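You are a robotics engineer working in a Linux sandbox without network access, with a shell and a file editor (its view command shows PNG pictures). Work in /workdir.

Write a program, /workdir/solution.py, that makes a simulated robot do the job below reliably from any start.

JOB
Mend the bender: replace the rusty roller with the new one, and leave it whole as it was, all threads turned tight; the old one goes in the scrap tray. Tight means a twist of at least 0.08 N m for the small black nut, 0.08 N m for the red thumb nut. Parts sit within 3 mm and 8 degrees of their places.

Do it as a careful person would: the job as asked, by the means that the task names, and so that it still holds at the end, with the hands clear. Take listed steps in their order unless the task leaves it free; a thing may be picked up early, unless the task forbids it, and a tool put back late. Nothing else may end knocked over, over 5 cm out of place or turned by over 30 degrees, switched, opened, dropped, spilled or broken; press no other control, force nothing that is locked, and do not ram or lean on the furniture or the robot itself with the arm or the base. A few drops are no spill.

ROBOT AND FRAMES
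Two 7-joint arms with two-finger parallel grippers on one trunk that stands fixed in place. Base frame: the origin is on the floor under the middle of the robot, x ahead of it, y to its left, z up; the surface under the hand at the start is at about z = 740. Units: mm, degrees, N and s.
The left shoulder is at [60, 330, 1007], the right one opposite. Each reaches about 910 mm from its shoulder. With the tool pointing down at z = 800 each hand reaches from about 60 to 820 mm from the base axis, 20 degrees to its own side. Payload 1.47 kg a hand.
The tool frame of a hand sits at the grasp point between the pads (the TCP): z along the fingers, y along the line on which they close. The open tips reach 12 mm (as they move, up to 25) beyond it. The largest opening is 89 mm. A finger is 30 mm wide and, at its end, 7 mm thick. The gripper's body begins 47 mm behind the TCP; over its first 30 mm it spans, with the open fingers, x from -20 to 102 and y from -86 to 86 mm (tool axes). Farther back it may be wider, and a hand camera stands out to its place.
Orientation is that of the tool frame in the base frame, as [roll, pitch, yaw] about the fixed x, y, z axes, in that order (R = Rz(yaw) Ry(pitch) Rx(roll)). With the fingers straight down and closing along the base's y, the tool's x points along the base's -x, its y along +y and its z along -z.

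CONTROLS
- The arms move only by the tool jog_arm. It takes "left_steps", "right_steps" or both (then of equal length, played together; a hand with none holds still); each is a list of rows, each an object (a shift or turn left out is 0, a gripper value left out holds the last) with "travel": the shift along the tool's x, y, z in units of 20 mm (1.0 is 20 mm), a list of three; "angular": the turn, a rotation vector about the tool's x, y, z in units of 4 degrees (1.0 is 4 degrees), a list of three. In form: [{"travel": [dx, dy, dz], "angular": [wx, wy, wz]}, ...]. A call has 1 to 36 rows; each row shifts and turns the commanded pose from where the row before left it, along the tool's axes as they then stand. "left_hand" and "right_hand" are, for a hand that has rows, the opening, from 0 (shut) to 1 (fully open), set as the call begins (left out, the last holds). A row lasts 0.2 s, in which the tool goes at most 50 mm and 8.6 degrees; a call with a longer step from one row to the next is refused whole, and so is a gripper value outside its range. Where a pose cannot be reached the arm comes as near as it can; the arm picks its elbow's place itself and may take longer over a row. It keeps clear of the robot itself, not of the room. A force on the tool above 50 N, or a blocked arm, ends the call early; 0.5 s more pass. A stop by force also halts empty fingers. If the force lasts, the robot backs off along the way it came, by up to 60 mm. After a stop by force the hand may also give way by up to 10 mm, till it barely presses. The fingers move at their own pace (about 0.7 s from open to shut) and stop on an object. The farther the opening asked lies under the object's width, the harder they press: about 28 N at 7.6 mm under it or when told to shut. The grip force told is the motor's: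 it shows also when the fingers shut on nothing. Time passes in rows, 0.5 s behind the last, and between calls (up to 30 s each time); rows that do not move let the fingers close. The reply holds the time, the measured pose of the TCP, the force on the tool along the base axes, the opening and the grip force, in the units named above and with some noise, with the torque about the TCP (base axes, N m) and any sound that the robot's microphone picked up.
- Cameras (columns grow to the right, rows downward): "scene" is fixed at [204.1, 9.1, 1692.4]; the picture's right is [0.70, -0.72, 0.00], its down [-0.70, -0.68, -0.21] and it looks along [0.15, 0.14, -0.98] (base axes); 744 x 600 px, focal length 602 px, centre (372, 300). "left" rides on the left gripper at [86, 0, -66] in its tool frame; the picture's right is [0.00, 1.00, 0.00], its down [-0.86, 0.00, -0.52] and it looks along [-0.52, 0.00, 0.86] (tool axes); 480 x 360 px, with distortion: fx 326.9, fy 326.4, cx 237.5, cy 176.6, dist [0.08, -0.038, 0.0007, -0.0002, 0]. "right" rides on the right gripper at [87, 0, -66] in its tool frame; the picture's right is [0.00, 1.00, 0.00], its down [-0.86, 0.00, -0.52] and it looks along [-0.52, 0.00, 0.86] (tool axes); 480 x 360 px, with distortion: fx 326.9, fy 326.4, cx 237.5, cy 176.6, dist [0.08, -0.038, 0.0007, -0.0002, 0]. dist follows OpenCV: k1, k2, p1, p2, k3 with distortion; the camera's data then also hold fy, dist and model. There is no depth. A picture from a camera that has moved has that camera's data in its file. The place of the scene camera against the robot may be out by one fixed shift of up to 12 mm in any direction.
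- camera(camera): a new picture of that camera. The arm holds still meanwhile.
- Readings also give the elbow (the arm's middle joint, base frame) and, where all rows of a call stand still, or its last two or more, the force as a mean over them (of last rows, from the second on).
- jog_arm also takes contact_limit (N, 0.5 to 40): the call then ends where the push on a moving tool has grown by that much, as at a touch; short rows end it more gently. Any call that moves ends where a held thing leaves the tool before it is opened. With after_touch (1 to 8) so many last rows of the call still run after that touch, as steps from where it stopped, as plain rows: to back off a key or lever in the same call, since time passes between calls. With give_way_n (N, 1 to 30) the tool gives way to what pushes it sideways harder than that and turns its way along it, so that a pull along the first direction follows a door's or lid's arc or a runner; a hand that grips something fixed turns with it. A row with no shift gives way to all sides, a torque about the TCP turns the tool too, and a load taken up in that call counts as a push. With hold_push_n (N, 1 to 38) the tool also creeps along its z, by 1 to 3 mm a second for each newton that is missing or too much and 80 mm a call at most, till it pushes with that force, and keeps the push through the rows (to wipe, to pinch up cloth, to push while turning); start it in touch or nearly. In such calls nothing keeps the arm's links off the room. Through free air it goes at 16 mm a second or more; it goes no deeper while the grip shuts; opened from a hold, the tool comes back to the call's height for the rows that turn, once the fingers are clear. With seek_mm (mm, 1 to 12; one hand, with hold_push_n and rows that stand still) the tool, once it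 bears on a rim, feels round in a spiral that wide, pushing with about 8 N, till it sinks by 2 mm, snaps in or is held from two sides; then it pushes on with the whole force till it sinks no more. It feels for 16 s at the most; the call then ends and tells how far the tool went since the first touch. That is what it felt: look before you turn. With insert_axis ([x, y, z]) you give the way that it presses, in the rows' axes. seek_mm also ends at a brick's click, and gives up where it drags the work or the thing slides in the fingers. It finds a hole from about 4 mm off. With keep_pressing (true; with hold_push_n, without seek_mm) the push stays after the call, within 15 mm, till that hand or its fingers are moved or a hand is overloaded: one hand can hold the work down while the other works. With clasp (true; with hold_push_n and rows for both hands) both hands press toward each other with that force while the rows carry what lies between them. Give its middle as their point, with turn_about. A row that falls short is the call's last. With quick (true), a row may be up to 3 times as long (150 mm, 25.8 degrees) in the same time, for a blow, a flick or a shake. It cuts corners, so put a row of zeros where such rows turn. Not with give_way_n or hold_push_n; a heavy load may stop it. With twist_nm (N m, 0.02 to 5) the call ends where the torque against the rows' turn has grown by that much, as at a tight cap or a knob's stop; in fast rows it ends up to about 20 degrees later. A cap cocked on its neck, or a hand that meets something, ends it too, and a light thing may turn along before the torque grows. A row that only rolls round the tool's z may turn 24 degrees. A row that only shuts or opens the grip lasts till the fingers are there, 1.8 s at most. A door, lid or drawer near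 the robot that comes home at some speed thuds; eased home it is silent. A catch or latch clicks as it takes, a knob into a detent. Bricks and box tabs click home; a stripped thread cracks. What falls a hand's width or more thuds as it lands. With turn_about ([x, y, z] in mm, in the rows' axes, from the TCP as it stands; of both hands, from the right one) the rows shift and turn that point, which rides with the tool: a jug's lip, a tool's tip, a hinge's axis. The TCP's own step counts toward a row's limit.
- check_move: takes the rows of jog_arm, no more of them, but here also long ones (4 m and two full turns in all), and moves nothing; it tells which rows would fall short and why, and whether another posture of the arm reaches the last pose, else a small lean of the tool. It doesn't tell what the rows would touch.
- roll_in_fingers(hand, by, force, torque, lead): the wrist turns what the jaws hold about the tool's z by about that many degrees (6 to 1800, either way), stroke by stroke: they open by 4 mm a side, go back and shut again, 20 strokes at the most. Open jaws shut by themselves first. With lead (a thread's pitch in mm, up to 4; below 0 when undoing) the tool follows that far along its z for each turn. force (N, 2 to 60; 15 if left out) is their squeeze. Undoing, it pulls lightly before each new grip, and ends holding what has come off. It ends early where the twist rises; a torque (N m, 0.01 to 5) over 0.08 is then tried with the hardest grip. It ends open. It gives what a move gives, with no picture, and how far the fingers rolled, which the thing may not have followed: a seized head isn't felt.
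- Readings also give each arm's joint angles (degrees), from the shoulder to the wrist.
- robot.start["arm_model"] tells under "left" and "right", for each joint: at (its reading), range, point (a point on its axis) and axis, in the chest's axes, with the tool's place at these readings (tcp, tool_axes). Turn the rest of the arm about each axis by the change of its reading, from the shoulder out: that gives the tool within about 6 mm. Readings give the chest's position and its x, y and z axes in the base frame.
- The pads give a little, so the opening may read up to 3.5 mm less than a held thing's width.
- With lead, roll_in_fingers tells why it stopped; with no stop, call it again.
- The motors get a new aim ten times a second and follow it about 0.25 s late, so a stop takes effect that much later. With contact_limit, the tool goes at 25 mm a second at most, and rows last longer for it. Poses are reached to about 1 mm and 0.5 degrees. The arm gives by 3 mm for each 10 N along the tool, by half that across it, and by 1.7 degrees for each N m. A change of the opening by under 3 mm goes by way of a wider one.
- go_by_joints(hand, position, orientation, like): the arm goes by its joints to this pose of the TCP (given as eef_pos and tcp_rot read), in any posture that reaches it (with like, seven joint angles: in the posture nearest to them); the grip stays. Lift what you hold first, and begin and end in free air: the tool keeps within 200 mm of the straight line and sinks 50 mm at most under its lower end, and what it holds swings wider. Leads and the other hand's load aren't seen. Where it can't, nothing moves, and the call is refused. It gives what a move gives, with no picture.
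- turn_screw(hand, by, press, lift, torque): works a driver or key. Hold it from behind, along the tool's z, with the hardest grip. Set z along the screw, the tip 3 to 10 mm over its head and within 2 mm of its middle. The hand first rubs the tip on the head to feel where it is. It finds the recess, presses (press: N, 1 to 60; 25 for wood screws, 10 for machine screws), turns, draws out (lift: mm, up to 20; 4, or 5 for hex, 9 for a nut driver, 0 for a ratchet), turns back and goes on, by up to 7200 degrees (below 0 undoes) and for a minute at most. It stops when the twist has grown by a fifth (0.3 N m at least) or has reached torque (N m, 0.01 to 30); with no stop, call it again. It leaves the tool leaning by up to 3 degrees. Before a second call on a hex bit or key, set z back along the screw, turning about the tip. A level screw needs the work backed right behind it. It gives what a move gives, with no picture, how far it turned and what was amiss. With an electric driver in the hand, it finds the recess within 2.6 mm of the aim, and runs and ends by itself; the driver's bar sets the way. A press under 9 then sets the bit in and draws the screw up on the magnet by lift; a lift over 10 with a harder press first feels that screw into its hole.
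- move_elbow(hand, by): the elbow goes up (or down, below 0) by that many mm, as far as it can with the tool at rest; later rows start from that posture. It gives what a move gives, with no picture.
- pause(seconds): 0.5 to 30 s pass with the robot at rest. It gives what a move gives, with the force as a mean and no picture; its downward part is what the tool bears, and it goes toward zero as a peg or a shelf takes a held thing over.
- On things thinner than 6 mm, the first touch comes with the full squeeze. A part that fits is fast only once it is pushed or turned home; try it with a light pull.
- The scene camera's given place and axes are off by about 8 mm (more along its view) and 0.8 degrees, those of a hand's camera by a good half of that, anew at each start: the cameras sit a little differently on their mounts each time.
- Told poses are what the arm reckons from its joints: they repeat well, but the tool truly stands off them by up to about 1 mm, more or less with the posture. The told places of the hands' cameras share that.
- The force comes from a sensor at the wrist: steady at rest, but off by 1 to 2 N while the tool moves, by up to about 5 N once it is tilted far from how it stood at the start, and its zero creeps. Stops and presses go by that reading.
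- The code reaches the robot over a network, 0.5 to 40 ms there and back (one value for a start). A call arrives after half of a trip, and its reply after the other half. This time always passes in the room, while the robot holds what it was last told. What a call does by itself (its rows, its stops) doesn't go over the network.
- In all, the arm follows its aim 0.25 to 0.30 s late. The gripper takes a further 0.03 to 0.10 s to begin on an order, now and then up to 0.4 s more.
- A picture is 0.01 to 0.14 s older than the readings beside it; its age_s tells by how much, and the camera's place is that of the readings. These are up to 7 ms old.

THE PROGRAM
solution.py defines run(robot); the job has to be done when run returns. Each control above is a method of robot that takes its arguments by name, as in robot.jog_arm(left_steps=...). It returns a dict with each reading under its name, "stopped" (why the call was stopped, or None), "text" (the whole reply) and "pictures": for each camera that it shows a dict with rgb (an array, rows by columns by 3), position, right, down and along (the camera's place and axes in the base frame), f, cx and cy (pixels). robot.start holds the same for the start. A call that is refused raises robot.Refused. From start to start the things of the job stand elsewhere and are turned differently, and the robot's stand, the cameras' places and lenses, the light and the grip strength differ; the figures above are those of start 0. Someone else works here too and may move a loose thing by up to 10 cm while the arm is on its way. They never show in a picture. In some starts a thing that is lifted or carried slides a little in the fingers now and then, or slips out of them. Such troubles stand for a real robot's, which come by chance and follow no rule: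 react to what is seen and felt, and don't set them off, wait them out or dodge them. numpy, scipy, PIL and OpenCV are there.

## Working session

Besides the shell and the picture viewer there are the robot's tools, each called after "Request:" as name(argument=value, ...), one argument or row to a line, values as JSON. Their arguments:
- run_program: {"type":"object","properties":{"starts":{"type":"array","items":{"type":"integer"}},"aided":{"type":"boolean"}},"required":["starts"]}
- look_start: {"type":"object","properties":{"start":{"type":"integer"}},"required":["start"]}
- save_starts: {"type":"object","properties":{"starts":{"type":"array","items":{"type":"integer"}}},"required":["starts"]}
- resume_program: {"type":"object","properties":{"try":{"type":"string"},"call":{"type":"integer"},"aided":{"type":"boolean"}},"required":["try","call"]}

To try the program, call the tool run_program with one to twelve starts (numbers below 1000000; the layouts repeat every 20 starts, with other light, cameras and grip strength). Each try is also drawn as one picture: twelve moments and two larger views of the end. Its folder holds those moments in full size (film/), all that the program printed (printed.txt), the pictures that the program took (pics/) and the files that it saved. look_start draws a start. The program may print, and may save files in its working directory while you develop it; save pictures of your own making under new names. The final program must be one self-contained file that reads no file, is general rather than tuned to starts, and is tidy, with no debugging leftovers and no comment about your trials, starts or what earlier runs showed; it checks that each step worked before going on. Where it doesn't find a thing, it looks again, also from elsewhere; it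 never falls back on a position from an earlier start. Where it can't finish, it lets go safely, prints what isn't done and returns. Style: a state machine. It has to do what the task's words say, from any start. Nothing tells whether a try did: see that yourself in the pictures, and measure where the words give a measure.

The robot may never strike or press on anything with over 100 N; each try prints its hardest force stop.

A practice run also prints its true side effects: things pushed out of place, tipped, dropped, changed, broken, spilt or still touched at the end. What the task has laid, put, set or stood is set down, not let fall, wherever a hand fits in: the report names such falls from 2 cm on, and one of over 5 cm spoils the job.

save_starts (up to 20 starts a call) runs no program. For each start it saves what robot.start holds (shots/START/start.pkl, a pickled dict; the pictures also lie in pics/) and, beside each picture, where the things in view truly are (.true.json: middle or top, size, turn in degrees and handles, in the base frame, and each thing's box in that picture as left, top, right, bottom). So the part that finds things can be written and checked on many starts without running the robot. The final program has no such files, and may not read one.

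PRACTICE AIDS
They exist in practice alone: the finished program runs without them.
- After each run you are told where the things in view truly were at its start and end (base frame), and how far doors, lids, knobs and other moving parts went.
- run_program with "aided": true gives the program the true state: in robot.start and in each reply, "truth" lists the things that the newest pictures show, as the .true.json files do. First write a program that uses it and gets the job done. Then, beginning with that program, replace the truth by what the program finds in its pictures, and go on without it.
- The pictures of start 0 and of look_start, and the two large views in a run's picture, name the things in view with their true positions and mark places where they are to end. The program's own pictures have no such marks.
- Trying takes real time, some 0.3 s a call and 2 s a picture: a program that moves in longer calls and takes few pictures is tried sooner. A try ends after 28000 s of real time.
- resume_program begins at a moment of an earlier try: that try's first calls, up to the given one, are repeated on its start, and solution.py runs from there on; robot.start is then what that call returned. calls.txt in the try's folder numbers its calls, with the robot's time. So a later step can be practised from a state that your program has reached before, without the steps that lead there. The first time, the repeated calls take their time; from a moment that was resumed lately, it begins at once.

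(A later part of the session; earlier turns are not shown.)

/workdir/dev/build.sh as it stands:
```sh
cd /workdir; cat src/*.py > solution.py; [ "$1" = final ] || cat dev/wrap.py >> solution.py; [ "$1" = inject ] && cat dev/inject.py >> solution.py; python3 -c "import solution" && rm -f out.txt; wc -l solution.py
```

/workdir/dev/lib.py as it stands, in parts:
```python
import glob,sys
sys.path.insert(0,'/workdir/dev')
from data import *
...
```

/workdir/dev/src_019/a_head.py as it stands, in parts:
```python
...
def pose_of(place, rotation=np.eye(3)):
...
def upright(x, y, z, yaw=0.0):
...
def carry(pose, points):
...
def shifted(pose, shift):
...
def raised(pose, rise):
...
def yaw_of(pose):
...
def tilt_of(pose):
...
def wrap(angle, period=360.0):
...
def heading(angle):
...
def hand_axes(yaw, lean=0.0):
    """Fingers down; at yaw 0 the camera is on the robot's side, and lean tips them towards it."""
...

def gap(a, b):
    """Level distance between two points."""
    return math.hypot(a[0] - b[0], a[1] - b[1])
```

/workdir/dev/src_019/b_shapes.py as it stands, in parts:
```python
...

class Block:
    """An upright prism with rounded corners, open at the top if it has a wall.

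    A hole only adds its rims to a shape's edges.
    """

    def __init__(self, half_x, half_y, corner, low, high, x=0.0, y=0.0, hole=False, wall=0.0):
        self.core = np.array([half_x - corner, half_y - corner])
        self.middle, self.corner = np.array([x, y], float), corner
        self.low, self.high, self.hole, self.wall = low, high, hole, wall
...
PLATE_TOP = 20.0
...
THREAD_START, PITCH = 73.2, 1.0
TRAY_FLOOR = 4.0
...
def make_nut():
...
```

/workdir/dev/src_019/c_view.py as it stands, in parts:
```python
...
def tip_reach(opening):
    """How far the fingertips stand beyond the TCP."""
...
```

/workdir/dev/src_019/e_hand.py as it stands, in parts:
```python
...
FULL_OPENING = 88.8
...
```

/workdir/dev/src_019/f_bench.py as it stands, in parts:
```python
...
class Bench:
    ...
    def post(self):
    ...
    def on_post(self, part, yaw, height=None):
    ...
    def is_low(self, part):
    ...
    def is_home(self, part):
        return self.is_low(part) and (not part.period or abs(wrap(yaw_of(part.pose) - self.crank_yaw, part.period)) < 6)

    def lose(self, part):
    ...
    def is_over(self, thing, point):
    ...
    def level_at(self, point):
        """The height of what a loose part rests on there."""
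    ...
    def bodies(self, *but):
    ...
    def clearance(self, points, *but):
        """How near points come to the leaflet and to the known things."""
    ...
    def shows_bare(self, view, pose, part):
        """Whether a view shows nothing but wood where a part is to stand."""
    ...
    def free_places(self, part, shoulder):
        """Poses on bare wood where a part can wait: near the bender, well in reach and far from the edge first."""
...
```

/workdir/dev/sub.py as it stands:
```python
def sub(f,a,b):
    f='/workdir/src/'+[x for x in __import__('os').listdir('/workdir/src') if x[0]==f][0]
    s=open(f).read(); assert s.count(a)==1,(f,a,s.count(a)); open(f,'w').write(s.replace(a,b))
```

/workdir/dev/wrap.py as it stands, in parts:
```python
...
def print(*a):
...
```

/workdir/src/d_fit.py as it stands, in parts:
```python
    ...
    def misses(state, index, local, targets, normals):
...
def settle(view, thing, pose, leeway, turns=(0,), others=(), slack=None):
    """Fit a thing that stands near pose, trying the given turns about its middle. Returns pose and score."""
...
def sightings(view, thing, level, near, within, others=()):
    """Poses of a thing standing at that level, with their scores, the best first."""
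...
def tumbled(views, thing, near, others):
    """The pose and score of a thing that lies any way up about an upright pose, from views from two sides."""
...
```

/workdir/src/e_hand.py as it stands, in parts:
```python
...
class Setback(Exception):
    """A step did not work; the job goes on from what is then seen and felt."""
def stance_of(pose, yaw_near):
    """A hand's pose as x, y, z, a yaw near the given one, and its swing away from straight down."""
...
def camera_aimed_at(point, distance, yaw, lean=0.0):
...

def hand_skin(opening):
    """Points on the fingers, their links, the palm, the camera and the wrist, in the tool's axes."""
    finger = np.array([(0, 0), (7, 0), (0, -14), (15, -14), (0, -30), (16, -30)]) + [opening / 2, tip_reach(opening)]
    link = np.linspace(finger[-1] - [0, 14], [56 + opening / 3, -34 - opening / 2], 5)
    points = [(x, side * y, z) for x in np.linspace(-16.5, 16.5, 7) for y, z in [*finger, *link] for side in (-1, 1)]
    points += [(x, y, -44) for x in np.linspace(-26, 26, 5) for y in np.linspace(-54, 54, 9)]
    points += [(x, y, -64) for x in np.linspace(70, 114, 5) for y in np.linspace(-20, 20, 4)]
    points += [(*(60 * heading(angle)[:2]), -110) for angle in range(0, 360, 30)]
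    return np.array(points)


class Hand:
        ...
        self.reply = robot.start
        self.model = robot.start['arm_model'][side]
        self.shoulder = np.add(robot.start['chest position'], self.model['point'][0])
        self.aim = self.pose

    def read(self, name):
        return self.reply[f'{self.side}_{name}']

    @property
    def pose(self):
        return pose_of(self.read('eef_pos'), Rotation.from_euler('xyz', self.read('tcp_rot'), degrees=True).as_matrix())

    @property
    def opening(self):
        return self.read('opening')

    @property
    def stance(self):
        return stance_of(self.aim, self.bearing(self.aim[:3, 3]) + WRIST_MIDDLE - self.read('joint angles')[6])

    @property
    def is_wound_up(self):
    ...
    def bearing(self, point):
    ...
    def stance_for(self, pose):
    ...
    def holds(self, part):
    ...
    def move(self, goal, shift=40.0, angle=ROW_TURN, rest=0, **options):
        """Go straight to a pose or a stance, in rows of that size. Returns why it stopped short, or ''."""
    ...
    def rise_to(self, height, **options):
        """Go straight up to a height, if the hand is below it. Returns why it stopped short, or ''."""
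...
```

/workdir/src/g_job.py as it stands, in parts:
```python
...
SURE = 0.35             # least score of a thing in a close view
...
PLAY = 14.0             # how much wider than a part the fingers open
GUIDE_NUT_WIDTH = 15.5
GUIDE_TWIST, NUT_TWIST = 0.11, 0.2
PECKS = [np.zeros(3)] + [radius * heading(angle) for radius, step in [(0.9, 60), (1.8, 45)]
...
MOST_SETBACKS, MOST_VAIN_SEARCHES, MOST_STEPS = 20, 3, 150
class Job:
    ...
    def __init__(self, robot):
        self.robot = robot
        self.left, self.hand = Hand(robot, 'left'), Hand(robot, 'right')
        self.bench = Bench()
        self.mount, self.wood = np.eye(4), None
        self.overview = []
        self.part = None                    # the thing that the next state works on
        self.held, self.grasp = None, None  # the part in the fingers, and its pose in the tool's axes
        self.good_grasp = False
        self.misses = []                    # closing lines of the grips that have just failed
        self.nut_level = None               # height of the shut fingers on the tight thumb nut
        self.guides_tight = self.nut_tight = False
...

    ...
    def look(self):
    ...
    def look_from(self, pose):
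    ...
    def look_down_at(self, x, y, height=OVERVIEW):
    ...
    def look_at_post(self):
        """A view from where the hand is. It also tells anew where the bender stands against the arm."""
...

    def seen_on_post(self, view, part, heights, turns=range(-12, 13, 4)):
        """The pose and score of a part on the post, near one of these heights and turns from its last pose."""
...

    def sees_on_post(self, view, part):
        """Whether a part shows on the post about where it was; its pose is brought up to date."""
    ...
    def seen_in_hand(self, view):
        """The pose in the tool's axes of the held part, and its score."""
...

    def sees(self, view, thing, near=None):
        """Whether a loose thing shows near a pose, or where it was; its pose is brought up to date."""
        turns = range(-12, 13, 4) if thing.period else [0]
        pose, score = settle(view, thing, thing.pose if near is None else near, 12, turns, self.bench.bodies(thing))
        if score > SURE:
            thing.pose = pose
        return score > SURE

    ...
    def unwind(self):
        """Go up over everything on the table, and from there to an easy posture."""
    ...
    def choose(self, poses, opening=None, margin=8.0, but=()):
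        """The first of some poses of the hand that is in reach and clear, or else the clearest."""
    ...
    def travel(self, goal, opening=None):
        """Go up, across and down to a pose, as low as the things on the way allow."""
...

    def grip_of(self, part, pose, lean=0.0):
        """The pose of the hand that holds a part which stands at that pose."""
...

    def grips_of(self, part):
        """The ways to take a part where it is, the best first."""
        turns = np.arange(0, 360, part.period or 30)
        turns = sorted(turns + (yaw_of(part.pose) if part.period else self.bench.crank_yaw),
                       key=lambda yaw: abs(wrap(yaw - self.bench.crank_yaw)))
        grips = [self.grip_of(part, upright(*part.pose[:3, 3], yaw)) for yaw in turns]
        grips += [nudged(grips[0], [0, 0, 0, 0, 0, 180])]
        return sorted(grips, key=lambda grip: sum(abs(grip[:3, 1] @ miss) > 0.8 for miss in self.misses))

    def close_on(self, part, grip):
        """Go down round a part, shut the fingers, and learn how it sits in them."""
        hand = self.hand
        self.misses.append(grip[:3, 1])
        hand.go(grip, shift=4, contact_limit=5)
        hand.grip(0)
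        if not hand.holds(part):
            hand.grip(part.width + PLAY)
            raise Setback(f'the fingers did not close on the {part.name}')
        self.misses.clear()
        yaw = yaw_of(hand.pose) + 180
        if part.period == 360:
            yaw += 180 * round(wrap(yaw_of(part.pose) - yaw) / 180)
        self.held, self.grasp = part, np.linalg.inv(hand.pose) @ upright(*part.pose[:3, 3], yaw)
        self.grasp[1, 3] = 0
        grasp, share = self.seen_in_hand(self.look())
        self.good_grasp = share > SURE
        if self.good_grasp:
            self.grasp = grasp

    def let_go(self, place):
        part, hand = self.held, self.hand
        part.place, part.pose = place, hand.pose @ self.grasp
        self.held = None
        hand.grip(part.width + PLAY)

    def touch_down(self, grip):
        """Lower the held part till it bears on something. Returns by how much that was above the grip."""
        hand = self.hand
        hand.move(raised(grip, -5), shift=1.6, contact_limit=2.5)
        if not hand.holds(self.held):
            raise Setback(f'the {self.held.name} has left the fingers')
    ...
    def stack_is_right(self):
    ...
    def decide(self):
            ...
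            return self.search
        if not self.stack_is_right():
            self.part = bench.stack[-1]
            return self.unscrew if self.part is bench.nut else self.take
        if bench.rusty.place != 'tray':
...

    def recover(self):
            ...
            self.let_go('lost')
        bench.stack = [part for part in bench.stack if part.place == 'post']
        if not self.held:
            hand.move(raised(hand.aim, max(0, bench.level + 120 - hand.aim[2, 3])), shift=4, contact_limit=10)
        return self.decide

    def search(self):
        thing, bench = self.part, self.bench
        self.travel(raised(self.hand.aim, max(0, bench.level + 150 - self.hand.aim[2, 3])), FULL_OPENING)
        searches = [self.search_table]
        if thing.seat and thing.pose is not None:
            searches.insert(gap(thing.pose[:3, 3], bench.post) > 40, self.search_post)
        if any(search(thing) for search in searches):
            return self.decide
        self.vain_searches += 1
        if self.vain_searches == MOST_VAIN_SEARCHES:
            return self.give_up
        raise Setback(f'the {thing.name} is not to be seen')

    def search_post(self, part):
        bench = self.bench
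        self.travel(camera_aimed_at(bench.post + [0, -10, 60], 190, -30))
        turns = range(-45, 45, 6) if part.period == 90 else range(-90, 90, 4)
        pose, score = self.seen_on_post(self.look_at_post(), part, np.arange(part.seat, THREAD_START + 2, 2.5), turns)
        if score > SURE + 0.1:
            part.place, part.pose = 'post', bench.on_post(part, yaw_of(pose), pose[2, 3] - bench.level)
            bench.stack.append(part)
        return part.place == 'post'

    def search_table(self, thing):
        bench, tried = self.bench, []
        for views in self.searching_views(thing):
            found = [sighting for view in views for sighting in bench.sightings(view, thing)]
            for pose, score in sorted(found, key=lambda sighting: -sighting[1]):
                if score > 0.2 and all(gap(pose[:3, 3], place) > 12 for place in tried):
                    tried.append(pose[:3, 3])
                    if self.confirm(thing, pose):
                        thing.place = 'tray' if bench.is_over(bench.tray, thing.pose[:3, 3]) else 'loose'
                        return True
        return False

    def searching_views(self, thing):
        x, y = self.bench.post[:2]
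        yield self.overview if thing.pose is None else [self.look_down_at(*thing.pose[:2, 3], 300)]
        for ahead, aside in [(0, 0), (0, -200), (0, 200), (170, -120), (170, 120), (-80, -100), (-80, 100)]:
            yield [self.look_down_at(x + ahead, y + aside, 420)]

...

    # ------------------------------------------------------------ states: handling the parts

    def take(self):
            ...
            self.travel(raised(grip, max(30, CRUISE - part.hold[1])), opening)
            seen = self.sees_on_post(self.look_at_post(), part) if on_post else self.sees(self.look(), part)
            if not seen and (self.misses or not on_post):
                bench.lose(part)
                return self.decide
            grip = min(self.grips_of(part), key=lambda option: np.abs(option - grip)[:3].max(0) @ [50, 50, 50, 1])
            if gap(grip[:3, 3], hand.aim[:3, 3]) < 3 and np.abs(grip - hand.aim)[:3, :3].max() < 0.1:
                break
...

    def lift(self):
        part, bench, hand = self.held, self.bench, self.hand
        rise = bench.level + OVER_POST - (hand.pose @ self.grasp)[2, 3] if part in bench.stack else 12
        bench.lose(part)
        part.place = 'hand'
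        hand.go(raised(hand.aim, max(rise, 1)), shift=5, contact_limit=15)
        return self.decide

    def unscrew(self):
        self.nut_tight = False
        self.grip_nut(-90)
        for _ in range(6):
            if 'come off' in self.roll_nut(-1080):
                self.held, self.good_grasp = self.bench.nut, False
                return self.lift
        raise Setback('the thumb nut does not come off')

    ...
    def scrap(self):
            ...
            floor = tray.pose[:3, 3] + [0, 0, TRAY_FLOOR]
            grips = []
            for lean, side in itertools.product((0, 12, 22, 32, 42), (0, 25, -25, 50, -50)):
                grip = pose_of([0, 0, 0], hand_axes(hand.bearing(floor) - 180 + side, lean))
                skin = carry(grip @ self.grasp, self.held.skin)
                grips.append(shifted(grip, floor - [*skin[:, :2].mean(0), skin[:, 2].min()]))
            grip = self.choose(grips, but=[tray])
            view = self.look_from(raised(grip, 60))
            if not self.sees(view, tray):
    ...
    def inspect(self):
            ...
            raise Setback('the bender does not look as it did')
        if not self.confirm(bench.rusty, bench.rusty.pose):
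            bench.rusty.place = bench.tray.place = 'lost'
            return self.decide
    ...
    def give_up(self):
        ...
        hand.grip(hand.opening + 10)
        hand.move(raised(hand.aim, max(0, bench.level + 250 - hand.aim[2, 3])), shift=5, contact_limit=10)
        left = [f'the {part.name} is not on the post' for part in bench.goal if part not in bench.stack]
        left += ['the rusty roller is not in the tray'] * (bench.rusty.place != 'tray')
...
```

```bash
cd /workdir && cat > /tmp/e2.py <<'EOF'
import sys; sys.path.insert(0,'/workdir/dev')
from sub import sub
sub('e','''    points += [(*(60 * heading(angle)[:2]), -110) for angle in range(0, 360, 30)]
''','''    points += [(*(60 * heading(angle)[:2]), z) for angle in range(0, 360, 30) for z in (-110, -150, -190)]
''')
sub('b','''    @property
    def height(self):''','''    @property
    def is_askew(self):
        return tilt_of(self.pose) > 9

    @property
    def height(self):''')
sub('f','''        return self.is_low(part) and (not part.period or abs(wrap(yaw_of(part.pose) - self.crank_yaw, part.period)) < 6)
''','''        in_line = not part.period or abs(wrap(yaw_of(part.pose) - self.crank_yaw, part.period)) < 6
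        return in_line and self.is_low(part) and not part.is_askew

    def note(self, thing, pose):
        """Enter a lost thing where it was found."""
        if gap(pose[:3, 3], self.post) < 8:
            thing.place = 'post'
            self.stack.append(thing)
        elif all(self.is_over(self.tray, point) for point in carry(pose, thing.skin)):
            thing.place = 'tray'
        else:
            thing.place = 'loose'
        thing.pose = pose

    def lies_on_bender(self, thing):
        return thing.place == 'loose' and self.is_over(self.bender, carry(thing.pose, thing.middle))
''')
sub('g','''        self.misses = []                    # closing lines of the grips that have just failed
''','''        self.misses = []                    # the grips that have failed since the last good one
''')
a=open('/workdir/src/g_job.py').read()
i,j=a.index('    def grip_of(self'),a.index('    def let_go(self')
a=a[:i]+'''    def grips_of(self, part):
        """The ways to take a part where it is, the best first."""
        bench, pose = self.bench, part.pose
        if part is bench.crank:
            spins = [0, 180]
        else:
            level = math.degrees(math.atan2(pose[2, 1], pose[2, 0])) if part.is_askew else bench.crank_yaw - yaw_of(pose)
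            spins = np.arange(0, 360, part.period) if part.period else level + np.arange(0, 360, 30)
            spins = sorted(spins, key=lambda spin: abs(wrap(yaw_of(pose) + spin - bench.crank_yaw)))
        skin = hand_skin(part.width + PLAY)
        grips = [grip_of(part, pose, spin, lean) for lean in GRIP_LEANS for spin in spins]
        grips = [grip for grip in grips if tilt_of(grip) > 140 and carry(grip, skin)[:, 2].min() > bench.level]
        fresh = [grip for grip in grips if all(unlikeness(grip, miss) > 12 for miss in self.misses)]
        return fresh or grips

    def close_on(self, part, grip):
        """Go down round a part, shut the fingers, and learn how it sits in them."""
        hand = self.hand
        blocked = hand.move(grip, shift=4, contact_limit=5)
        if not blocked:
            hand.grip(0)
        if not hand.holds(part):
            hand.grip(part.width + PLAY)
            self.misses.append(grip)
            self.bench.lose(part)
            raise Setback(f'the fingers did not get round the {part.name}')
        self.misses.clear()
        grasp = np.linalg.inv(hand.pose) @ part.pose
        across = np.array([0, math.copysign(1, grasp[1, 1]) if part is self.bench.crank else 1, 0])
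        up = grasp[:3, 2] * [1, 0, 1] / np.linalg.norm(grasp[::2, 2][:2])
        self.held, self.grasp = part, pose_of(grasp[:3, 3] * [1, 0, 1], np.c_[np.cross(across, up), across, up])
        grasp, share = self.seen_in_hand(self.look())
        self.good_grasp = share > SURE and up[2] < -0.995
        if self.good_grasp:
            self.grasp = grasp

    def resting(self, axes, point):
        """The pose of the hand, with these axes, at which the held part rests on a point."""
        grip = pose_of([0, 0, 0], axes)
        middle = carry(grip @ self.grasp, self.held.middle)
        return shifted(grip, point - [*middle[:2], carry(grip, self.skin())[:, 2].min()])

'''+a[j:]
a=a.replace('self.grip_of(','grip_of(')
i,j=a.index('    def search(self'),a.index('    # ------------------------------------------------------------ states: handling')
a=a[:i]+'''    def search(self):
        thing, bench = self.part, self.bench
        self.hand.rise_to(bench.level + 150)
        self.hand.grip(FULL_OPENING)
        searches = [self.search_table]
        if thing.seat and thing.pose is not None:
            searches.insert(gap(thing.pose[:3, 3], bench.post) > 40, self.search_post)
        for search in searches:
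            pose = search(thing)
            if pose is not None:
                bench.note(thing, pose)
                return self.decide
        self.vain_searches += 1
        if self.vain_searches == MOST_VAIN_SEARCHES:
            return self.give_up
        raise Setback(f'the {thing.name} is not to be seen')

    def search_post(self, part):
        bench = self.bench
        self.look_from(self.choose([camera_aimed_at(bench.post + [0, -10, 60], 190, -30)]))
        turns = range(-45, 45, 6) if part.period == 90 else range(-90, 90, 4)
        pose, score = self.seen_on_post(self.look_at_post(), part, np.arange(part.seat, THREAD_START + 2, 2.5), turns)
        if score > SURE + 0.1:
            return bench.on_post(part, yaw_of(pose), pose[2, 3] - bench.level)
        lowest = PLATE_TOP if part is bench.crank else part.seat + 8
        return self.confirm(part, bench.on_post(part, yaw_of(part.pose), lowest))

    def search_table(self, thing):
        tried = []
        for views in self.searching_views(thing):
            found = [sighting for view in views for sighting in self.bench.sightings(view, thing)]
            for pose, score in sorted(found, key=lambda sighting: -sighting[1])[:4]:
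                if score > 0.15 and all(gap(pose[:3, 3], place) > 12 for place in tried):
                    tried.append(pose[:3, 3])
                    pose = self.confirm(thing, pose)
                    if pose is not None:
                        return pose
        return None

    def searching_views(self, thing):
        x, y = self.bench.post[:2]
        yield self.overview if thing.pose is None else [self.look_down_at(*thing.pose[:2, 3], 300)]
        for ahead, aside in [(0, 0), (0, -200), (0, 200), (170, -120), (170, 120), (-80, -100), (-80, 100)]:
            yield [self.look_down_at(x + ahead, y + aside, 420)]

    def close_views(self, point, distance):
        """Views of a point from two sides, as far as the arm gets there."""
        outward = self.hand.bearing(point) - 180
        lean = np.interp(gap(point, self.hand.shoulder), [480, 750], [0, 35])
        for side in [(outward - 20, lean), (outward, lean + 10)], [(outward + 70, 0), (outward + 45, lean)]:
            try:
                yield self.look_from(self.choose(camera_aimed_at(point, distance + more, *way)
                                                 for more in (0, 50, 120) for way in side))
            except Setback as setback:
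                print(f'no close view from one side: {setback}')

    def confirm(self, thing, near):
        """The pose of a thing, upright or not, if close views show it near the given one."""
        bench, others = self.bench, self.bench.bodies(thing)
        views = list(self.close_views(carry(near, thing.middle), 260 if thing is bench.tray else 190))
        found = [settle(view, thing, near, 12, FINE_TURNS if thing.period else [0], others) for view in views]
        poses = [pose for pose, score in found if score > SURE]
        if poses and (thing is bench.tray or len(poses) == len(views) and gap(poses[0][:3, 3], poses[-1][:3, 3]) < 2.5):
            return poses[0]
        if len(views) < 2 or thing is bench.tray:
            return None
        pose, score = tumbled(views, thing, near, others)
        if score < SURE + 0.03:
            return None
        level = bench.level_at(carry(pose, thing.middle))
        height = level if abs(pose[2, 3] - level) < 4 else pose[2, 3]
        return pose if tilt_of(pose) > ASKEW else upright(*pose[:2, 3], height, yaw_of(pose))

'''+a[j:]
open('/workdir/src/g_job.py','w').write(a)
sub('g','''        self.look_from(self.choose([camera_aimed_at(bench.post + [0, -10, 60], 190, -30)]))
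''','''        self.travel(self.choose(camera_aimed_at(bench.post + [0, -10, 60], 190, yaw) for yaw in (-30, -90)))
''')
sub('b','return tilt_of(self.pose) > 9','return tilt_of(self.pose) > ASKEW')
sub('b','''class Block:
''','''ASKEW = 9.0             # least tilt of a part that does not count as upright


class Block:
''')
sub('a','''def gap(a, b):''','''def unlikeness(a, b):
    """How far two poses are apart, a degree counting about as much as a millimetre."""
    return np.abs(a - b)[:3].max(0) @ [30, 30, 30, 1]


def gap(a, b):''')
sub('e','''def hand_skin(opening):''','''def grip_of(part, pose, spin=0.0, lean=0.0):
    """The pose of the hand on a part at that pose. A leaning hand holds it by the lower corner of the pads."""
    axes, side = hand_axes(0, lean), math.copysign(1, lean)
    corner = np.array([side * np.interp(abs(lean), [0, 15, 30, 60], [15, 6, 4, -4]), 0, 0])
    tips = corner + 15 * side * axes[:, 0]
    return pose @ upright(part.hold[0], 0, part.hold[1], spin) @ pose_of(tips - axes[:, 2] * tip_reach(part.width), axes)


def hand_skin(opening):''')
sub('g','''GUIDE_NUT_WIDTH = 15.5
''','''GRIP_LEANS = (0, 15, 30, -15, -28, 45, 75, 90, -90)
FINE_TURNS = range(-12, 13, 4)
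GUIDE_NUT_WIDTH = 15.5
''')
sub('g','heights, turns=range(-12, 13, 4)):','heights, turns=FINE_TURNS):')
sub('g','''    def sees(self, view, thing, near=None):
        """Whether a loose thing shows near a pose, or where it was; its pose is brought up to date."""
        turns = range(-12, 13, 4) if thing.period else [0]
        pose, score = settle(view, thing, thing.pose if near is None else near, 12, turns, self.bench.bodies(thing))
''','''    def sees(self, view, thing):
        """Whether a loose thing shows about where it was; its pose is brought up to date."""
        pose, score = settle(view, thing, thing.pose, 12, FINE_TURNS if thing.period else [0], self.bench.bodies(thing))
''')
sub('g','''            seen = self.sees_on_post(self.look_at_post(), part) if on_post else self.sees(self.look(), part)
            if not seen and (self.misses or not on_post):
                bench.lose(part)
                return self.decide
            grip = min(self.grips_of(part), key=lambda option: np.abs(option - grip)[:3].max(0) @ [50, 50, 50, 1])
''','''            if on_post and not part.is_askew:
                self.sees_on_post(self.look_at_post(), part)
            elif not self.sees(self.look(), part) and not part.is_askew:
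                bench.lose(part)
                return self.decide
            grip = min(self.grips_of(part), key=lambda option: unlikeness(option, grip))
''')
sub('g','''        if not self.stack_is_right():
            self.part = bench.stack[-1]
''','''        self.part = next(filter(bench.lies_on_bender, bench.things), None)
        if self.part:
            return self.take
        if not self.stack_is_right():
            self.part = bench.stack[-1]
''')
sub('g','''        bench.stack = [part for part in bench.stack if part.place == 'post']
        if not self.held:
            hand.move(raised(hand.aim, max(0, bench.level + 120 - hand.aim[2, 3])), shift=4, contact_limit=10)
        return self.decide
''','''        if not self.held:
            hand.rise_to(bench.level + 120, shift=4, contact_limit=10)
        if hand.is_wound_up or not self.held:
            self.unwind()
        return self.decide
''')
sub('g','''        part, bench, hand = self.held, self.bench, self.hand
        to_hand, spare = np.linalg.inv(self.grasp), hand_skin(part.width + PLAY + 16)
        too_high = None
        for _ in range(6):
            places = (pose for pose in bench.free_places(part, hand.shoulder)
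                      if bench.clearance(np.vstack([carry(grip_of(part, pose), spare), carry(pose, part.skin)]),
                                         part) > 10)
            grip = self.choose((pose @ to_hand for pose in itertools.islice(places, 60)), part.width + PLAY)
            if bench.shows_bare(self.look_from(raised(grip, 30)), grip @ self.grasp, part):
''','''        part, bench, hand = self.held, self.bench, self.hand
        spare, too_high = hand_skin(part.width + PLAY + 16), None

        def is_roomy(pose):
            return bench.clearance(np.vstack([carry(grip_of(part, pose), spare), carry(pose, part.skin)]), part) > 10

        def grip_at(pose):
            *_, yaw, _, lean = hand.stance_for(pose @ np.linalg.inv(self.grasp))
            return self.resting(hand_axes(yaw, np.clip(lean, -28, 50)), np.r_[carry(pose, part.middle)[:2], bench.level])

        for _ in range(6):
            places = itertools.islice(filter(is_roomy, bench.free_places(part, hand.shoulder)), 60)
            grip = self.choose(map(grip_at, places), part.width + PLAY)
            if bench.shows_bare(self.look_from(raised(grip, 30)), grip @ self.grasp, part):
''')
sub('g','''            grips = []
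            for lean, side in itertools.product((0, 12, 22, 32, 42), (0, 25, -25, 50, -50)):
                grip = pose_of([0, 0, 0], hand_axes(hand.bearing(floor) - 180 + side, lean))
                skin = carry(grip @ self.grasp, self.held.skin)
                grips.append(shifted(grip, floor - [*skin[:, :2].mean(0), skin[:, 2].min()]))
            grip = self.choose(grips, but=[tray])
''','''            grip = self.choose((self.resting(hand_axes(hand.bearing(floor) - 180 + side, lean), floor)
                                for lean in (0, 12, 22, 32, 42) for side in (0, 25, -25, 50, -50)), but=[tray])
''')
sub('g','''        if not self.confirm(bench.rusty, bench.rusty.pose):
''','''        if self.confirm(bench.rusty, upright(*bench.rusty.pose[:2, 3], bench.level + TRAY_FLOOR)) is None:
''')
sub('g','''        hand.move(raised(hand.aim, max(0, bench.level + 250 - hand.aim[2, 3])), shift=5, contact_limit=10)
''','''        hand.rise_to(bench.level + 250, shift=5, contact_limit=10)
''')
sub('g',"np.linalg.norm(grasp[::2, 2][:2])","math.hypot(grasp[0, 2], grasp[2, 2])")
EOF
python3 /tmp/e2.py && cat > dev/t13.py <<'EOF'
from rl import *
p=make_nut()
for lean in (0,15,30,-15,45,75,90,-90):
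    g=grip_of(p,np.eye(4),0,lean); t=tip_reach(p.width)
    print(lean,'corners',carry(g,[[15,0,t],[-15,0,t]]).round(1).tolist(),'z',g[:3,2].round(2),'camera x',g[:3,0].round(2),stance_of(g,0).round())
EOF
python3 dev/t13.py; sh dev/build.sh inject; grep -n "grip_of\|misses" src/g_job.py
```

```text
0 corners [[-15.0, 0.0, 2.5], [15.0, 0.0, 2.5]] z [ 0.  0. -1.] camera x [-1.  0.  0.] [ 0.  0. 27.  0.  0.  0.]
15 corners [[-23.0, 0.0, 10.3], [6.0, 0.0, 2.5]] z [-0.26  0.   -0.97] camera x [-0.97  0.    0.26] [-2.  0. 30.  0.  0. 15.]
30 corners [[-22.0, 0.0, 17.5], [4.0, 0.0, 2.5]] z [-0.5   0.   -0.87] camera x [-0.87  0.    0.5 ] [ 3.  0. 31.  0.  0. 30.]
-15 corners [[-6.0, 0.0, 2.5], [23.0, 0.0, 10.3]] z [ 0.26  0.   -0.97] camera x [-0.97  0.   -0.26] [  2.   0.  30.   0.   0. -15.]
45 corners [[-21.2, 0.0, 23.7], [0.0, 0.0, 2.5]] z [-0.71  0.   -0.71] camera x [-0.71  0.    0.71] [ 7.  0. 30.  0.  0. 45.]
75 corners [[-11.8, 0.0, 31.5], [-4.0, 0.0, 2.5]] z [-0.97  0.   -0.26] camera x [-0.26  0.    0.97] [16.  0. 23.  0.  0. 75.]
90 corners [[-4.0, 0.0, 32.5], [-4.0, 0.0, 2.5]] z [-1.  0. -0.] camera x [-0.  0.  1.] [21.  0. 18.  0.  0. 90.]
-90 corners [[4.0, 0.0, 2.5], [4.0, 0.0, 32.5]] z [ 1.  0. -0.] camera x [-0.  0. -1.] [-21.   0.  18.   0.   0. -90.]
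1694 solution.py
31:        self.misses = []                    # the grips that have failed since the last good one
184:        grips = [grip_of(part, pose, spin, lean) for lean in GRIP_LEANS for spin in spins]
186:        fresh = [grip for grip in grips if all(unlikeness(grip, miss) > 12 for miss in self.misses)]
197:            self.misses.append(grip)
200:        self.misses.clear()
486:        self.travel(raised(grip_of(nut, upright(*nut.pose[:3, 3], yaw)), 30), nut.width + PLAY)
488:        grip = grip_of(nut, upright(*nut.pose[:3, 3], yaw))
500:            hand.go(raised(hand.aim, grip_of(nut, nut.pose)[2, 3] - hand.aim[2, 3]), shift=2)
509:            return bench.clearance(np.vstack([carry(grip_of(part, pose), spare), carry(pose, part.skin)]), part) > 10
```

Request:
run_program(
  starts=[0,4,12,13,18,19,7,15],
  aided=true,
)

```text
start 0: the program ran to its end; ended at 1646 s after 692 calls; force stops 0; side effects: none; picture: runs/022_start0/film.png
truly, at the start (base frame, mm): new roller middle [392.0, -86.0, 758.0], turned -131.0 degrees; brass guide roller middle [426.0, 103.0, 767.0], turned -90.0 degrees; brass guide roller middle [426.0, 37.0, 767.0], turned -90.0 degrees; crank middle [403.0, 35.0, 805.0], turned -90.0 degrees; white spacer middle [403.0, 70.0, 802.0], turned -90.0 degrees; small black nut middle [426.0, 103.0, 779.0], turned -90.0 degrees; small black nut middle [426.0, 37.0, 779.0], turned -90.0 degrees; red thumb nut middle [403.0, 70.0, 813.0], turned -90.0 degrees; rusty roller middle [403.0, 70.0, 778.0], turned -90.0 degrees; scrap top [349.0, 266.0, 744.0], turned -125.0 degrees; scrap tray middle [349.0, 266.0, 754.0], turned -125.0 degrees; pick carton middle [403.0, -240.0, 749.0], turned -82.0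 degrees; knob carton middle [483.0, -250.0, 752.0], turned -96.0 degrees; pickup carton middle [568.0, -240.0, 753.0], turned -86.0 degrees; wax tin middle [323.0, -250.0, 749.0], turned -90.0 degrees; bender leaflet middle [700.0, 191.0, 873.0], turned -84.0 degrees
truly, at the end (base frame, mm): new roller middle [403.0, 70.0, 778.0], turned -86.0 degrees; brass guide roller middle [426.0, 103.0, 767.0], turned -90.0 degrees; brass guide roller middle [426.0, 37.0, 767.0], turned -90.0 degrees; crank middle [406.0, 35.0, 805.0], turned -86.0 degrees; white spacer middle [403.0, 70.0, 802.0], turned -137.0 degrees; small black nut middle [426.0, 103.0, 779.0], turned -90.0 degrees; small black nut middle [426.0, 37.0, 779.0], turned -90.0 degrees; red thumb nut middle [509.0, 69.0, 746.0], turned 130.0 degrees; rusty roller middle [349.0, 267.0, 762.0], turned -116.0 degrees; scrap top [349.0, 266.0, 744.0], turned -125.0 degrees; bender leaflet middle [700.0, 191.0, 873.0], turned -84.0 degrees; scrap tray middle [349.0, 266.0, 754.0], turned -125.0 degrees; pick carton middle [403.0, -240.0, 749.0], turned -82.0 degrees; wax tin middle [323.0, -250.0, 749.0], turned -90.0 degrees
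truly, parts that move: blue card box inner wall turns from 90 (shut) to 0 (open) degrees: 0 at the start, 0 to 0 on the way, 0 at the end; blue card box wall top turns from 90 (shut) to 0 (open) degrees: 0 at the start, 0 to 0 on the way, 0 at the end; blue card box front wall turns from 90 (shut) to 0 (open) degrees: -0 at the start, -0 to -0 on the way, -0 at the end
put_aside: the held thing left the tool
put_on: the held thing left the tool
start_thread: the thumb nut does not take to its thread
the thumb nut turns without getting tight
Not done: the red thumb nut is not on the post; the thumb nut is not tight

start 4: the program ran to its end; ended at 450 s after 208 calls; force stops 0; side effects: none; picture: runs/022_start4/film.png
truly, at the start (base frame, mm): new roller middle [409.0, -29.0, 758.0], turned 178.0 degrees; brass guide roller middle [426.0, 153.0, 767.0], turned -90.0 degrees; brass guide roller middle [426.0, 87.0, 767.0], turned -90.0 degrees; crank middle [403.0, 85.0, 805.0], turned -90.0 degrees; white spacer middle [403.0, 120.0, 802.0], turned -90.0 degrees; small black nut middle [426.0, 153.0, 779.0], turned -90.0 degrees; small black nut middle [426.0, 87.0, 779.0], turned -90.0 degrees; red thumb nut middle [403.0, 120.0, 813.0], turned -90.0 degrees; rusty roller middle [403.0, 120.0, 778.0], turned -90.0 degrees; scrap top [458.0, 304.0, 744.0], turned -108.0 degrees; scrap tray middle [458.0, 304.0, 754.0], turned -108.0 degrees; bender leaflet middle [709.0, 162.0, 873.0], turned -76.0 degrees; pick carton middle [403.0, -190.0, 749.0], turned -82.0 degrees; wax tin middle [323.0, -200.0, 749.0], turned -90.0 degrees; knob carton middle [483.0, -200.0, 752.0], turned -96.0 degrees; pickup carton middle [568.0, -190.0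, 753.0], turned -86.0 degrees
truly, at the end (base frame, mm): new roller middle [409.0, -29.0, 758.0], turned 178.0 degrees; brass guide roller middle [426.0, 153.0, 767.0], turned -90.0 degrees; brass guide roller middle [426.0, 87.0, 767.0], turned -90.0 degrees; crank middle [519.0, 21.0, 760.0], turned 0.0 degrees; white spacer middle [550.0, 62.0, 745.0], turned -144.0 degrees; small black nut middle [426.0, 153.0, 779.0], turned -90.0 degrees; small black nut middle [426.0, 87.0, 779.0], turned -90.0 degrees; red thumb nut middle [495.0, 105.0, 746.0], turned 0.0 degrees; rusty roller middle [362.0, 188.0, 775.0], turned 176.0 degrees; scrap top [458.0, 304.0, 744.0], turned -108.0 degrees; scrap tray middle [458.0, 304.0, 754.0], turned -108.0 degrees
truly, parts that move: blue card box inner wall turns from 90 (shut) to 0 (open) degrees: 0 at the start, 0 to 0 on the way, 0 at the end; blue card box wall top turns from 90 (shut) to 0 (open) degrees: 0 at the start, 0 to 0 on the way, 0 at the end
put_aside: the held thing left the tool
scrap: the held thing left the tool
no close view from one side: the arm fell short
search: the arm fell short
recover: the arm fell short
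Not done: the new roller is not on the post; the crank is not on the post; the white spacer is not on the post

start 12: the program ran to its end; ended at 782 s after 364 calls; force stops 0; side effects: none; picture: runs/022_start12/film.png
truly, at the start (base frame, mm): new roller middle [293.0, -115.0, 758.0], turned -124.0 degrees; brass guide roller middle [376.0, 53.0, 767.0], turned -90.0 degrees; brass guide roller middle [376.0, -13.0, 767.0], turned -90.0 degrees; crank middle [353.0, -15.0, 805.0], turned -90.0 degrees; small black nut middle [376.0, 53.0, 779.0], turned -90.0 degrees; small black nut middle [376.0, -13.0, 779.0], turned -90.0 degrees; red thumb nut middle [353.0, 20.0, 813.0], turned -90.0 degrees; rusty roller middle [353.0, 20.0, 778.0], turned -90.0 degrees; scrap top [386.0, 224.0, 744.0], turned -114.0 degrees; knob carton middle [433.0, -300.0, 752.0], turned -96.0 degrees; pickup carton middle [518.0, -290.0, 753.0], turned -86.0 degrees; scrap tray middle [386.0, 224.0, 754.0], turned -114.0 degrees; pick carton middle [353.0, -290.0, 749.0], turned -82.0 degrees; bender leaflet middle [658.0, 130.0, 873.0], turned -92.0 degrees; wax tin middle [273.0, -300.0, 749.0], turned -90.0 degrees; blue card box inner wall middle [403.0, -421.0, 741.0], turned to 0.0 degrees (shut 90.0, open 0.0)
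truly, at the end (base frame, mm): new roller middle [353.0, 20.0, 778.0], turned -90.0 degrees; brass guide roller middle [376.0, 53.0, 767.0], turned -90.0 degrees; brass guide roller middle [376.0, -13.0, 767.0], turned -90.0 degrees; crank middle [353.0, -14.0, 805.0], turned -90.0 degrees; small black nut middle [376.0, 53.0, 779.0], turned -90.0 degrees; small black nut middle [376.0, -13.0, 779.0], turned -90.0 degrees; red thumb nut middle [353.0, 20.0, 813.0], turned 171.0 degrees; rusty roller middle [385.0, 225.0, 762.0], turned -120.0 degrees; scrap top [386.0, 224.0, 744.0], turned -114.0 degrees; pick carton middle [353.0, -290.0, 749.0], turned -82.0 degrees; wax tin middle [273.0, -300.0, 749.0], turned -90.0 degrees; knob carton middle [433.0, -300.0, 752.0], turned -96.0 degrees; pickup carton middle [518.0, -290.0, 753.0], turned -86.0 degrees
truly, parts that move: blue card box inner wall turns from 90 (shut) to 0 (open) degrees: 0 at the start, 0 to 0 on the way, 0 at the end; blue card box wall top turns from 90 (shut) to 0 (open) degrees: 0 at the start, 0 to 0 on the way, 0 at the end; blue card box right front ear turns from 90 (shut) to 0 (open) degrees: -0 at the start, -0 to -0 on the way, -0 at the end; blue card box front wall turns from 90 (shut) to 0 (open) degrees: -0 at the start, -0 to -0 on the way, -0 at the end
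put_aside: the held thing left the tool
lift: the held thing left the tool
put_on: the held thing left the tool
The bender is mended and the rusty roller is in the scrap tray.

start 13: the program ran to its end; ended at 795 s after 371 calls; force stops 0; side effects: none; picture: runs/022_start13/film.png
truly, at the start (base frame, mm): new roller middle [298.0, 164.0, 758.0], turned 148.0 degrees; brass guide roller middle [426.0, 103.0, 767.0], turned -90.0 degrees; brass guide roller middle [426.0, 37.0, 767.0], turned -90.0 degrees; crank middle [403.0, 36.0, 805.0], turned -90.0 degrees; white spacer middle [403.0, 70.0, 802.0], turned -90.0 degrees; small black nut middle [426.0, 103.0, 779.0], turned -90.0 degrees; small black nut middle [426.0, 37.0, 779.0], turned -90.0 degrees; red thumb nut middle [403.0, 70.0, 813.0], turned -90.0 degrees; rusty roller middle [403.0, 70.0, 778.0], turned -90.0 degrees; scrap top [436.0, 294.0, 744.0], turned -118.0 degrees; knob carton middle [483.0, -250.0, 752.0], turned -96.0 degrees; pick carton middle [403.0, -240.0, 749.0], turned -82.0 degrees; pickup carton middle [568.0, -240.0, 753.0], turned -86.0 degrees; wax tin middle [323.0, -250.0, 749.0], turned -90.0 degrees; scrap tray middle [436.0, 294.0, 754.0], turned -118.0 degrees; bender leaflet middle [727.0, 140.0, 873.0], turned -81.0 degrees
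truly, at the end (base frame, mm): new roller middle [403.0, 70.0, 778.0], turned -180.0 degrees; brass guide roller middle [426.0, 103.0, 767.0], turned -90.0 degrees; brass guide roller middle [426.0, 37.0, 767.0], turned -90.0 degrees; crank middle [403.0, 36.0, 805.0], turned -90.0 degrees; small black nut middle [426.0, 103.0, 779.0], turned -90.0 degrees; small black nut middle [426.0, 37.0, 779.0], turned -90.0 degrees; red thumb nut middle [403.0, 70.0, 813.0], turned 0.0 degrees; rusty roller middle [437.0, 294.0, 762.0], turned -121.0 degrees; scrap top [436.0, 294.0, 744.0], turned -118.0 degrees; pick carton middle [403.0, -240.0, 749.0], turned -82.0 degrees; wax tin middle [323.0, -250.0, 749.0], turned -90.0 degrees; knob carton middle [483.0, -250.0, 752.0], turned -96.0 degrees; pickup carton middle [568.0, -240.0, 753.0], turned -86.0 degrees
truly, parts that move: blue card box inner wall turns from 90 (shut) to 0 (open) degrees: 0 at the start, 0 to 0 on the way, 0 at the end; blue card box wall top turns from 90 (shut) to 0 (open) degrees: 0 at the start, 0 to 0 on the way, 0 at the end; blue card box front wall turns from 90 (shut) to 0 (open) degrees: -0 at the start, -0 to -0 on the way, -0 at the end
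put_aside: the held thing left the tool
lift: the held thing left the tool
scrap: the held thing left the tool
The bender is mended and the rusty roller is in the scrap tray.

start 18: the program ran to its end; ended at 967 s after 521 calls; force stops 0; side effects: none; picture: runs/022_start18/film.png
truly, at the start (base frame, mm): new roller middle [501.0, -9.0, 758.0], turned -2.0 degrees; brass guide roller middle [376.0, 53.0, 767.0], turned -90.0 degrees; brass guide roller middle [376.0, -13.0, 767.0], turned -90.0 degrees; crank middle [353.0, -15.0, 805.0], turned -90.0 degrees; white spacer middle [353.0, 20.0, 802.0], turned -90.0 degrees; small black nut middle [376.0, 53.0, 779.0], turned -90.0 degrees; small black nut middle [376.0, -13.0, 779.0], turned -90.0 degrees; red thumb nut middle [353.0, 20.0, 813.0], turned -90.0 degrees; rusty roller middle [353.0, 20.0, 778.0], turned -90.0 degrees; scrap top [397.0, 221.0, 744.0], turned -87.0 degrees; scrap tray middle [397.0, 221.0, 754.0], turned -87.0 degrees; knob carton middle [433.0, -300.0, 752.0], turned -96.0 degrees; pickup carton middle [518.0, -290.0, 753.0], turned -86.0 degrees; bender leaflet middle [640.0, 91.0, 873.0], turned -89.0 degrees
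truly, at the end (base frame, mm): new roller middle [501.0, -9.0, 758.0], turned -2.0 degrees; brass guide roller middle [376.0, 53.0, 767.0], turned -90.0 degrees; brass guide roller middle [376.0, -13.0, 767.0], turned -90.0 degrees; crank middle [350.0, -15.0, 805.0], turned -93.0 degrees; white spacer middle [429.0, 62.0, 745.0], turned 161.0 degrees; small black nut middle [376.0, 53.0, 779.0], turned -90.0 degrees; small black nut middle [376.0, -13.0, 779.0], turned -90.0 degrees; red thumb nut middle [449.0, 20.0, 746.0], turned -1.0 degrees; rusty roller middle [353.0, 20.0, 778.0], turned -93.0 degrees; scrap top [397.0, 221.0, 744.0], turned -87.0 degrees; scrap tray middle [397.0, 221.0, 754.0], turned -87.0 degrees; bender leaflet middle [640.0, 91.0, 873.0], turned -89.0 degrees; pick carton middle [353.0, -290.0, 749.0], turned -82.0 degrees; wax tin middle [273.0, -300.0, 749.0], turned -90.0 degrees; knob carton middle [433.0, -300.0, 752.0], turned -96.0 degrees; pickup carton middle [518.0, -290.0, 753.0], turned -86.0 degrees
put_aside: the held thing left the tool
take: the fingers did not get round the white spacer
lift: stopped in row 3 (right hand): the force on the tool changed by as much as was asked
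Not done: the new roller is not on the post; the white spacer is not on the post; the red thumb nut is not on

start 19: the program ran to its end; ended at 954 s after 512 calls; force stops 0; side effects: none; picture: runs/022_start19/film.png
truly, at the start (base frame, mm): new roller middle [434.0, -142.0, 758.0], turned -20.0 degrees; brass guide roller middle [376.0, 53.0, 767.0], turned -90.0 degrees; brass guide roller middle [376.0, -13.0, 767.0], turned -90.0 degrees; crank middle [353.0, -14.0, 805.0], turned -90.0 degrees; white spacer middle [353.0, 20.0, 802.0], turned -90.0 degrees; small black nut middle [376.0, 53.0, 779.0], turned -90.0 degrees; small black nut middle [376.0, -13.0, 779.0], turned -90.0 degrees; red thumb nut middle [353.0, 20.0, 813.0], turned -90.0 degrees; rusty roller middle [353.0, 20.0, 778.0], turned -90.0 degrees; scrap top [307.0, 205.0, 744.0], turned -108.0 degrees; knob carton middle [433.0, -300.0, 752.0], turned -96.0 degrees; pick carton middle [353.0, -290.0, 749.0], turned -82.0 degrees; pickup carton middle [518.0, -290.0, 753.0], turned -86.0 degrees; bender leaflet middle [638.0, 96.0, 873.0], turned -100.0 degrees; scrap tray middle [307.0, 205.0, 754.0], turned -108.0 degrees; blue card box inner wall middle [403.0, -421.0, 741.0], turned to 0.0 degrees (shut 90.0, open 0.0)
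truly, at the end (base frame, mm): new roller middle [434.0, -142.0, 758.0], turned -20.0 degrees; brass guide roller middle [376.0, 53.0, 767.0], turned -90.0 degrees; brass guide roller middle [376.0, -13.0, 767.0], turned -90.0 degrees; crank middle [351.0, -15.0, 805.0], turned -92.0 degrees; white spacer middle [387.0, 13.0, 765.0], turned -145.0 degrees; small black nut middle [376.0, 53.0, 779.0], turned -90.0 degrees; small black nut middle [376.0, -13.0, 779.0], turned -90.0 degrees; red thumb nut middle [436.0, -28.0, 746.0], turned 148.0 degrees; rusty roller middle [353.0, 20.0, 778.0], turned -92.0 degrees; scrap tray middle [307.0, 205.0, 754.0], turned -108.0 degrees; bender leaflet middle [638.0, 96.0, 873.0], turned -100.0 degrees; knob carton middle [433.0, -300.0, 752.0], turned -96.0 degrees; pickup carton middle [518.0, -290.0, 753.0], turned -86.0 degrees
truly, parts that move: blue card box inner wall turns from 90 (shut) to 0 (open) degrees: 0 at the start, 0 to 0 on the way, 0 at the end; blue card box wall top turns from 90 (shut) to 0 (open) degrees: 0 at the start, 0 to 0 on the way, 0 at the end; blue card box front wall turns from 90 (shut) to 0 (open) degrees: -0 at the start, -0 to -0 on the way, -0 at the end
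put_aside: the held thing left the tool
take: the fingers did not get round the white spacer
lift: stopped in row 3 (right hand): the force on the tool changed by as much as was asked
lift: stopped in row 4 (right hand): the force on the tool changed by as much as was asked
Not done: the new roller is not on the post; the white spacer is not on the post; the red thumb nut is not on

start 7: the program ran to its end; ended at 877 s after 403 calls; force stops 0; side effects: none; picture: runs/022_start7/film.png
truly, at the start (base frame, mm): new roller middle [310.0, 130.0, 758.0], turned -6.0 degrees; brass guide roller middle [376.0, 53.0, 767.0], turned -90.0 degrees; brass guide roller middle [376.0, -13.0, 767.0], turned -90.0 degrees; crank middle [353.0, -15.0, 805.0], turned -90.0 degrees; small black nut middle [376.0, 53.0, 779.0], turned -90.0 degrees; small black nut middle [376.0, -13.0, 779.0], turned -90.0 degrees; red thumb nut middle [353.0, 20.0, 813.0], turned -90.0 degrees; rusty roller middle [353.0, 20.0, 778.0], turned -90.0 degrees; scrap top [304.0, 251.0, 744.0], turned -124.0 degrees; bender leaflet middle [581.0, 146.0, 873.0], turned -92.0 degrees; scrap tray middle [304.0, 251.0, 754.0], turned -124.0 degrees; knob carton middle [433.0, -300.0, 752.0], turned -96.0 degrees; pickup carton middle [518.0, -290.0, 753.0], turned -86.0 degrees; pick carton middle [353.0, -290.0, 749.0], turned -82.0 degrees; wax tin middle [273.0, -300.0, 749.0], turned -90.0 degrees
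truly, at the end (base frame, mm): new roller middle [353.0, 20.0, 778.0], turned 0.0 degrees; brass guide roller middle [376.0, 53.0, 767.0], turned -90.0 degrees; brass guide roller middle [376.0, -13.0, 767.0], turned -90.0 degrees; crank middle [353.0, -14.0, 805.0], turned -90.0 degrees; small black nut middle [376.0, 53.0, 779.0], turned -90.0 degrees; small black nut middle [376.0, -13.0, 779.0], turned -90.0 degrees; red thumb nut middle [353.0, 20.0, 813.0], turned -96.0 degrees; rusty roller middle [305.0, 252.0, 762.0], turned -113.0 degrees; scrap top [304.0, 251.0, 744.0], turned -124.0 degrees; pick carton middle [353.0, -290.0, 749.0], turned -82.0 degrees; wax tin middle [273.0, -300.0, 749.0], turned -90.0 degrees; knob carton middle [433.0, -300.0, 752.0], turned -96.0 degrees; bender leaflet middle [581.0, 146.0, 873.0], turned -92.0 degrees; pickup carton middle [518.0, -290.0, 753.0], turned -86.0 degrees
put_aside: the held thing left the tool
scrap: the held thing left the tool
put_on: the held thing left the tool
The bender is mended and the rusty roller is in the scrap tray.

start 15: the program ran to its end; ended at 847 s after 423 calls; force stops 0; side effects: none; picture: runs/022_start15/film.png
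truly, at the start (base frame, mm): new roller middle [717.0, -107.0, 758.0], turned -160.0 degrees; brass guide roller middle [576.0, 53.0, 767.0], turned -90.0 degrees; brass guide roller middle [576.0, -13.0, 767.0], turned -90.0 degrees; crank middle [553.0, -14.0, 805.0], turned -90.0 degrees; white spacer middle [553.0, 20.0, 802.0], turned -90.0 degrees; small black nut middle [576.0, 53.0, 779.0], turned -90.0 degrees; small black nut middle [576.0, -13.0, 779.0], turned -90.0 degrees; red thumb nut middle [553.0, 20.0, 813.0], turned -90.0 degrees; rusty roller middle [553.0, 20.0, 778.0], turned -90.0 degrees; scrap top [614.0, 260.0, 744.0], turned -87.0 degrees; wax tin middle [473.0, -300.0, 749.0], turned -90.0 degrees; pick carton middle [553.0, -290.0, 749.0], turned -82.0 degrees; scrap tray middle [614.0, 260.0, 754.0], turned -87.0 degrees
truly, at the end (base frame, mm): new roller middle [553.0, 20.0, 778.0], turned 180.0 degrees; brass guide roller middle [576.0, 53.0, 767.0], turned -90.0 degrees; brass guide roller middle [576.0, -13.0, 767.0], turned -90.0 degrees; crank middle [475.0, -86.0, 753.0], turned -99.0 degrees; white spacer middle [627.0, -88.0, 745.0], turned 52.0 degrees; small black nut middle [576.0, 53.0, 779.0], turned -90.0 degrees; small black nut middle [576.0, -13.0, 779.0], turned -90.0 degrees; red thumb nut middle [556.0, -100.0, 746.0], turned -90.0 degrees; rusty roller middle [608.0, 280.0, 762.0], turned -42.0 degrees; scrap top [615.0, 285.0, 744.0], turned -98.0 degrees
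truly, parts that move: blue card box inner wall turns from 90 (shut) to 0 (open) degrees: 0 at the start, 0 to 0 on the way, 0 at the end; blue card box right front ear turns from 90 (shut) to 0 (open) degrees: -0 at the start, -0 to -0 on the way, -0 at the end; blue card box wall top turns from 90 (shut) to 0 (open) degrees: 0 at the start, 0 to 0 on the way, 0 at the end; blue card box front wall turns from 90 (shut) to 0 (open) degrees: -0 at the start, -0 to -0 on the way, -0 at the end; blue card box left front ear turns from 90 (shut) to 0 (open) degrees: -0 at the start, -0 to -0 on the way, -0 at the end
put_aside: the held thing left the tool
scrap: the held thing left the tool
take: no clear pose of the hand is in reach
Not done: the crank is not on the post; the white spacer is not on the post; the red thumb nut is not on the p
```

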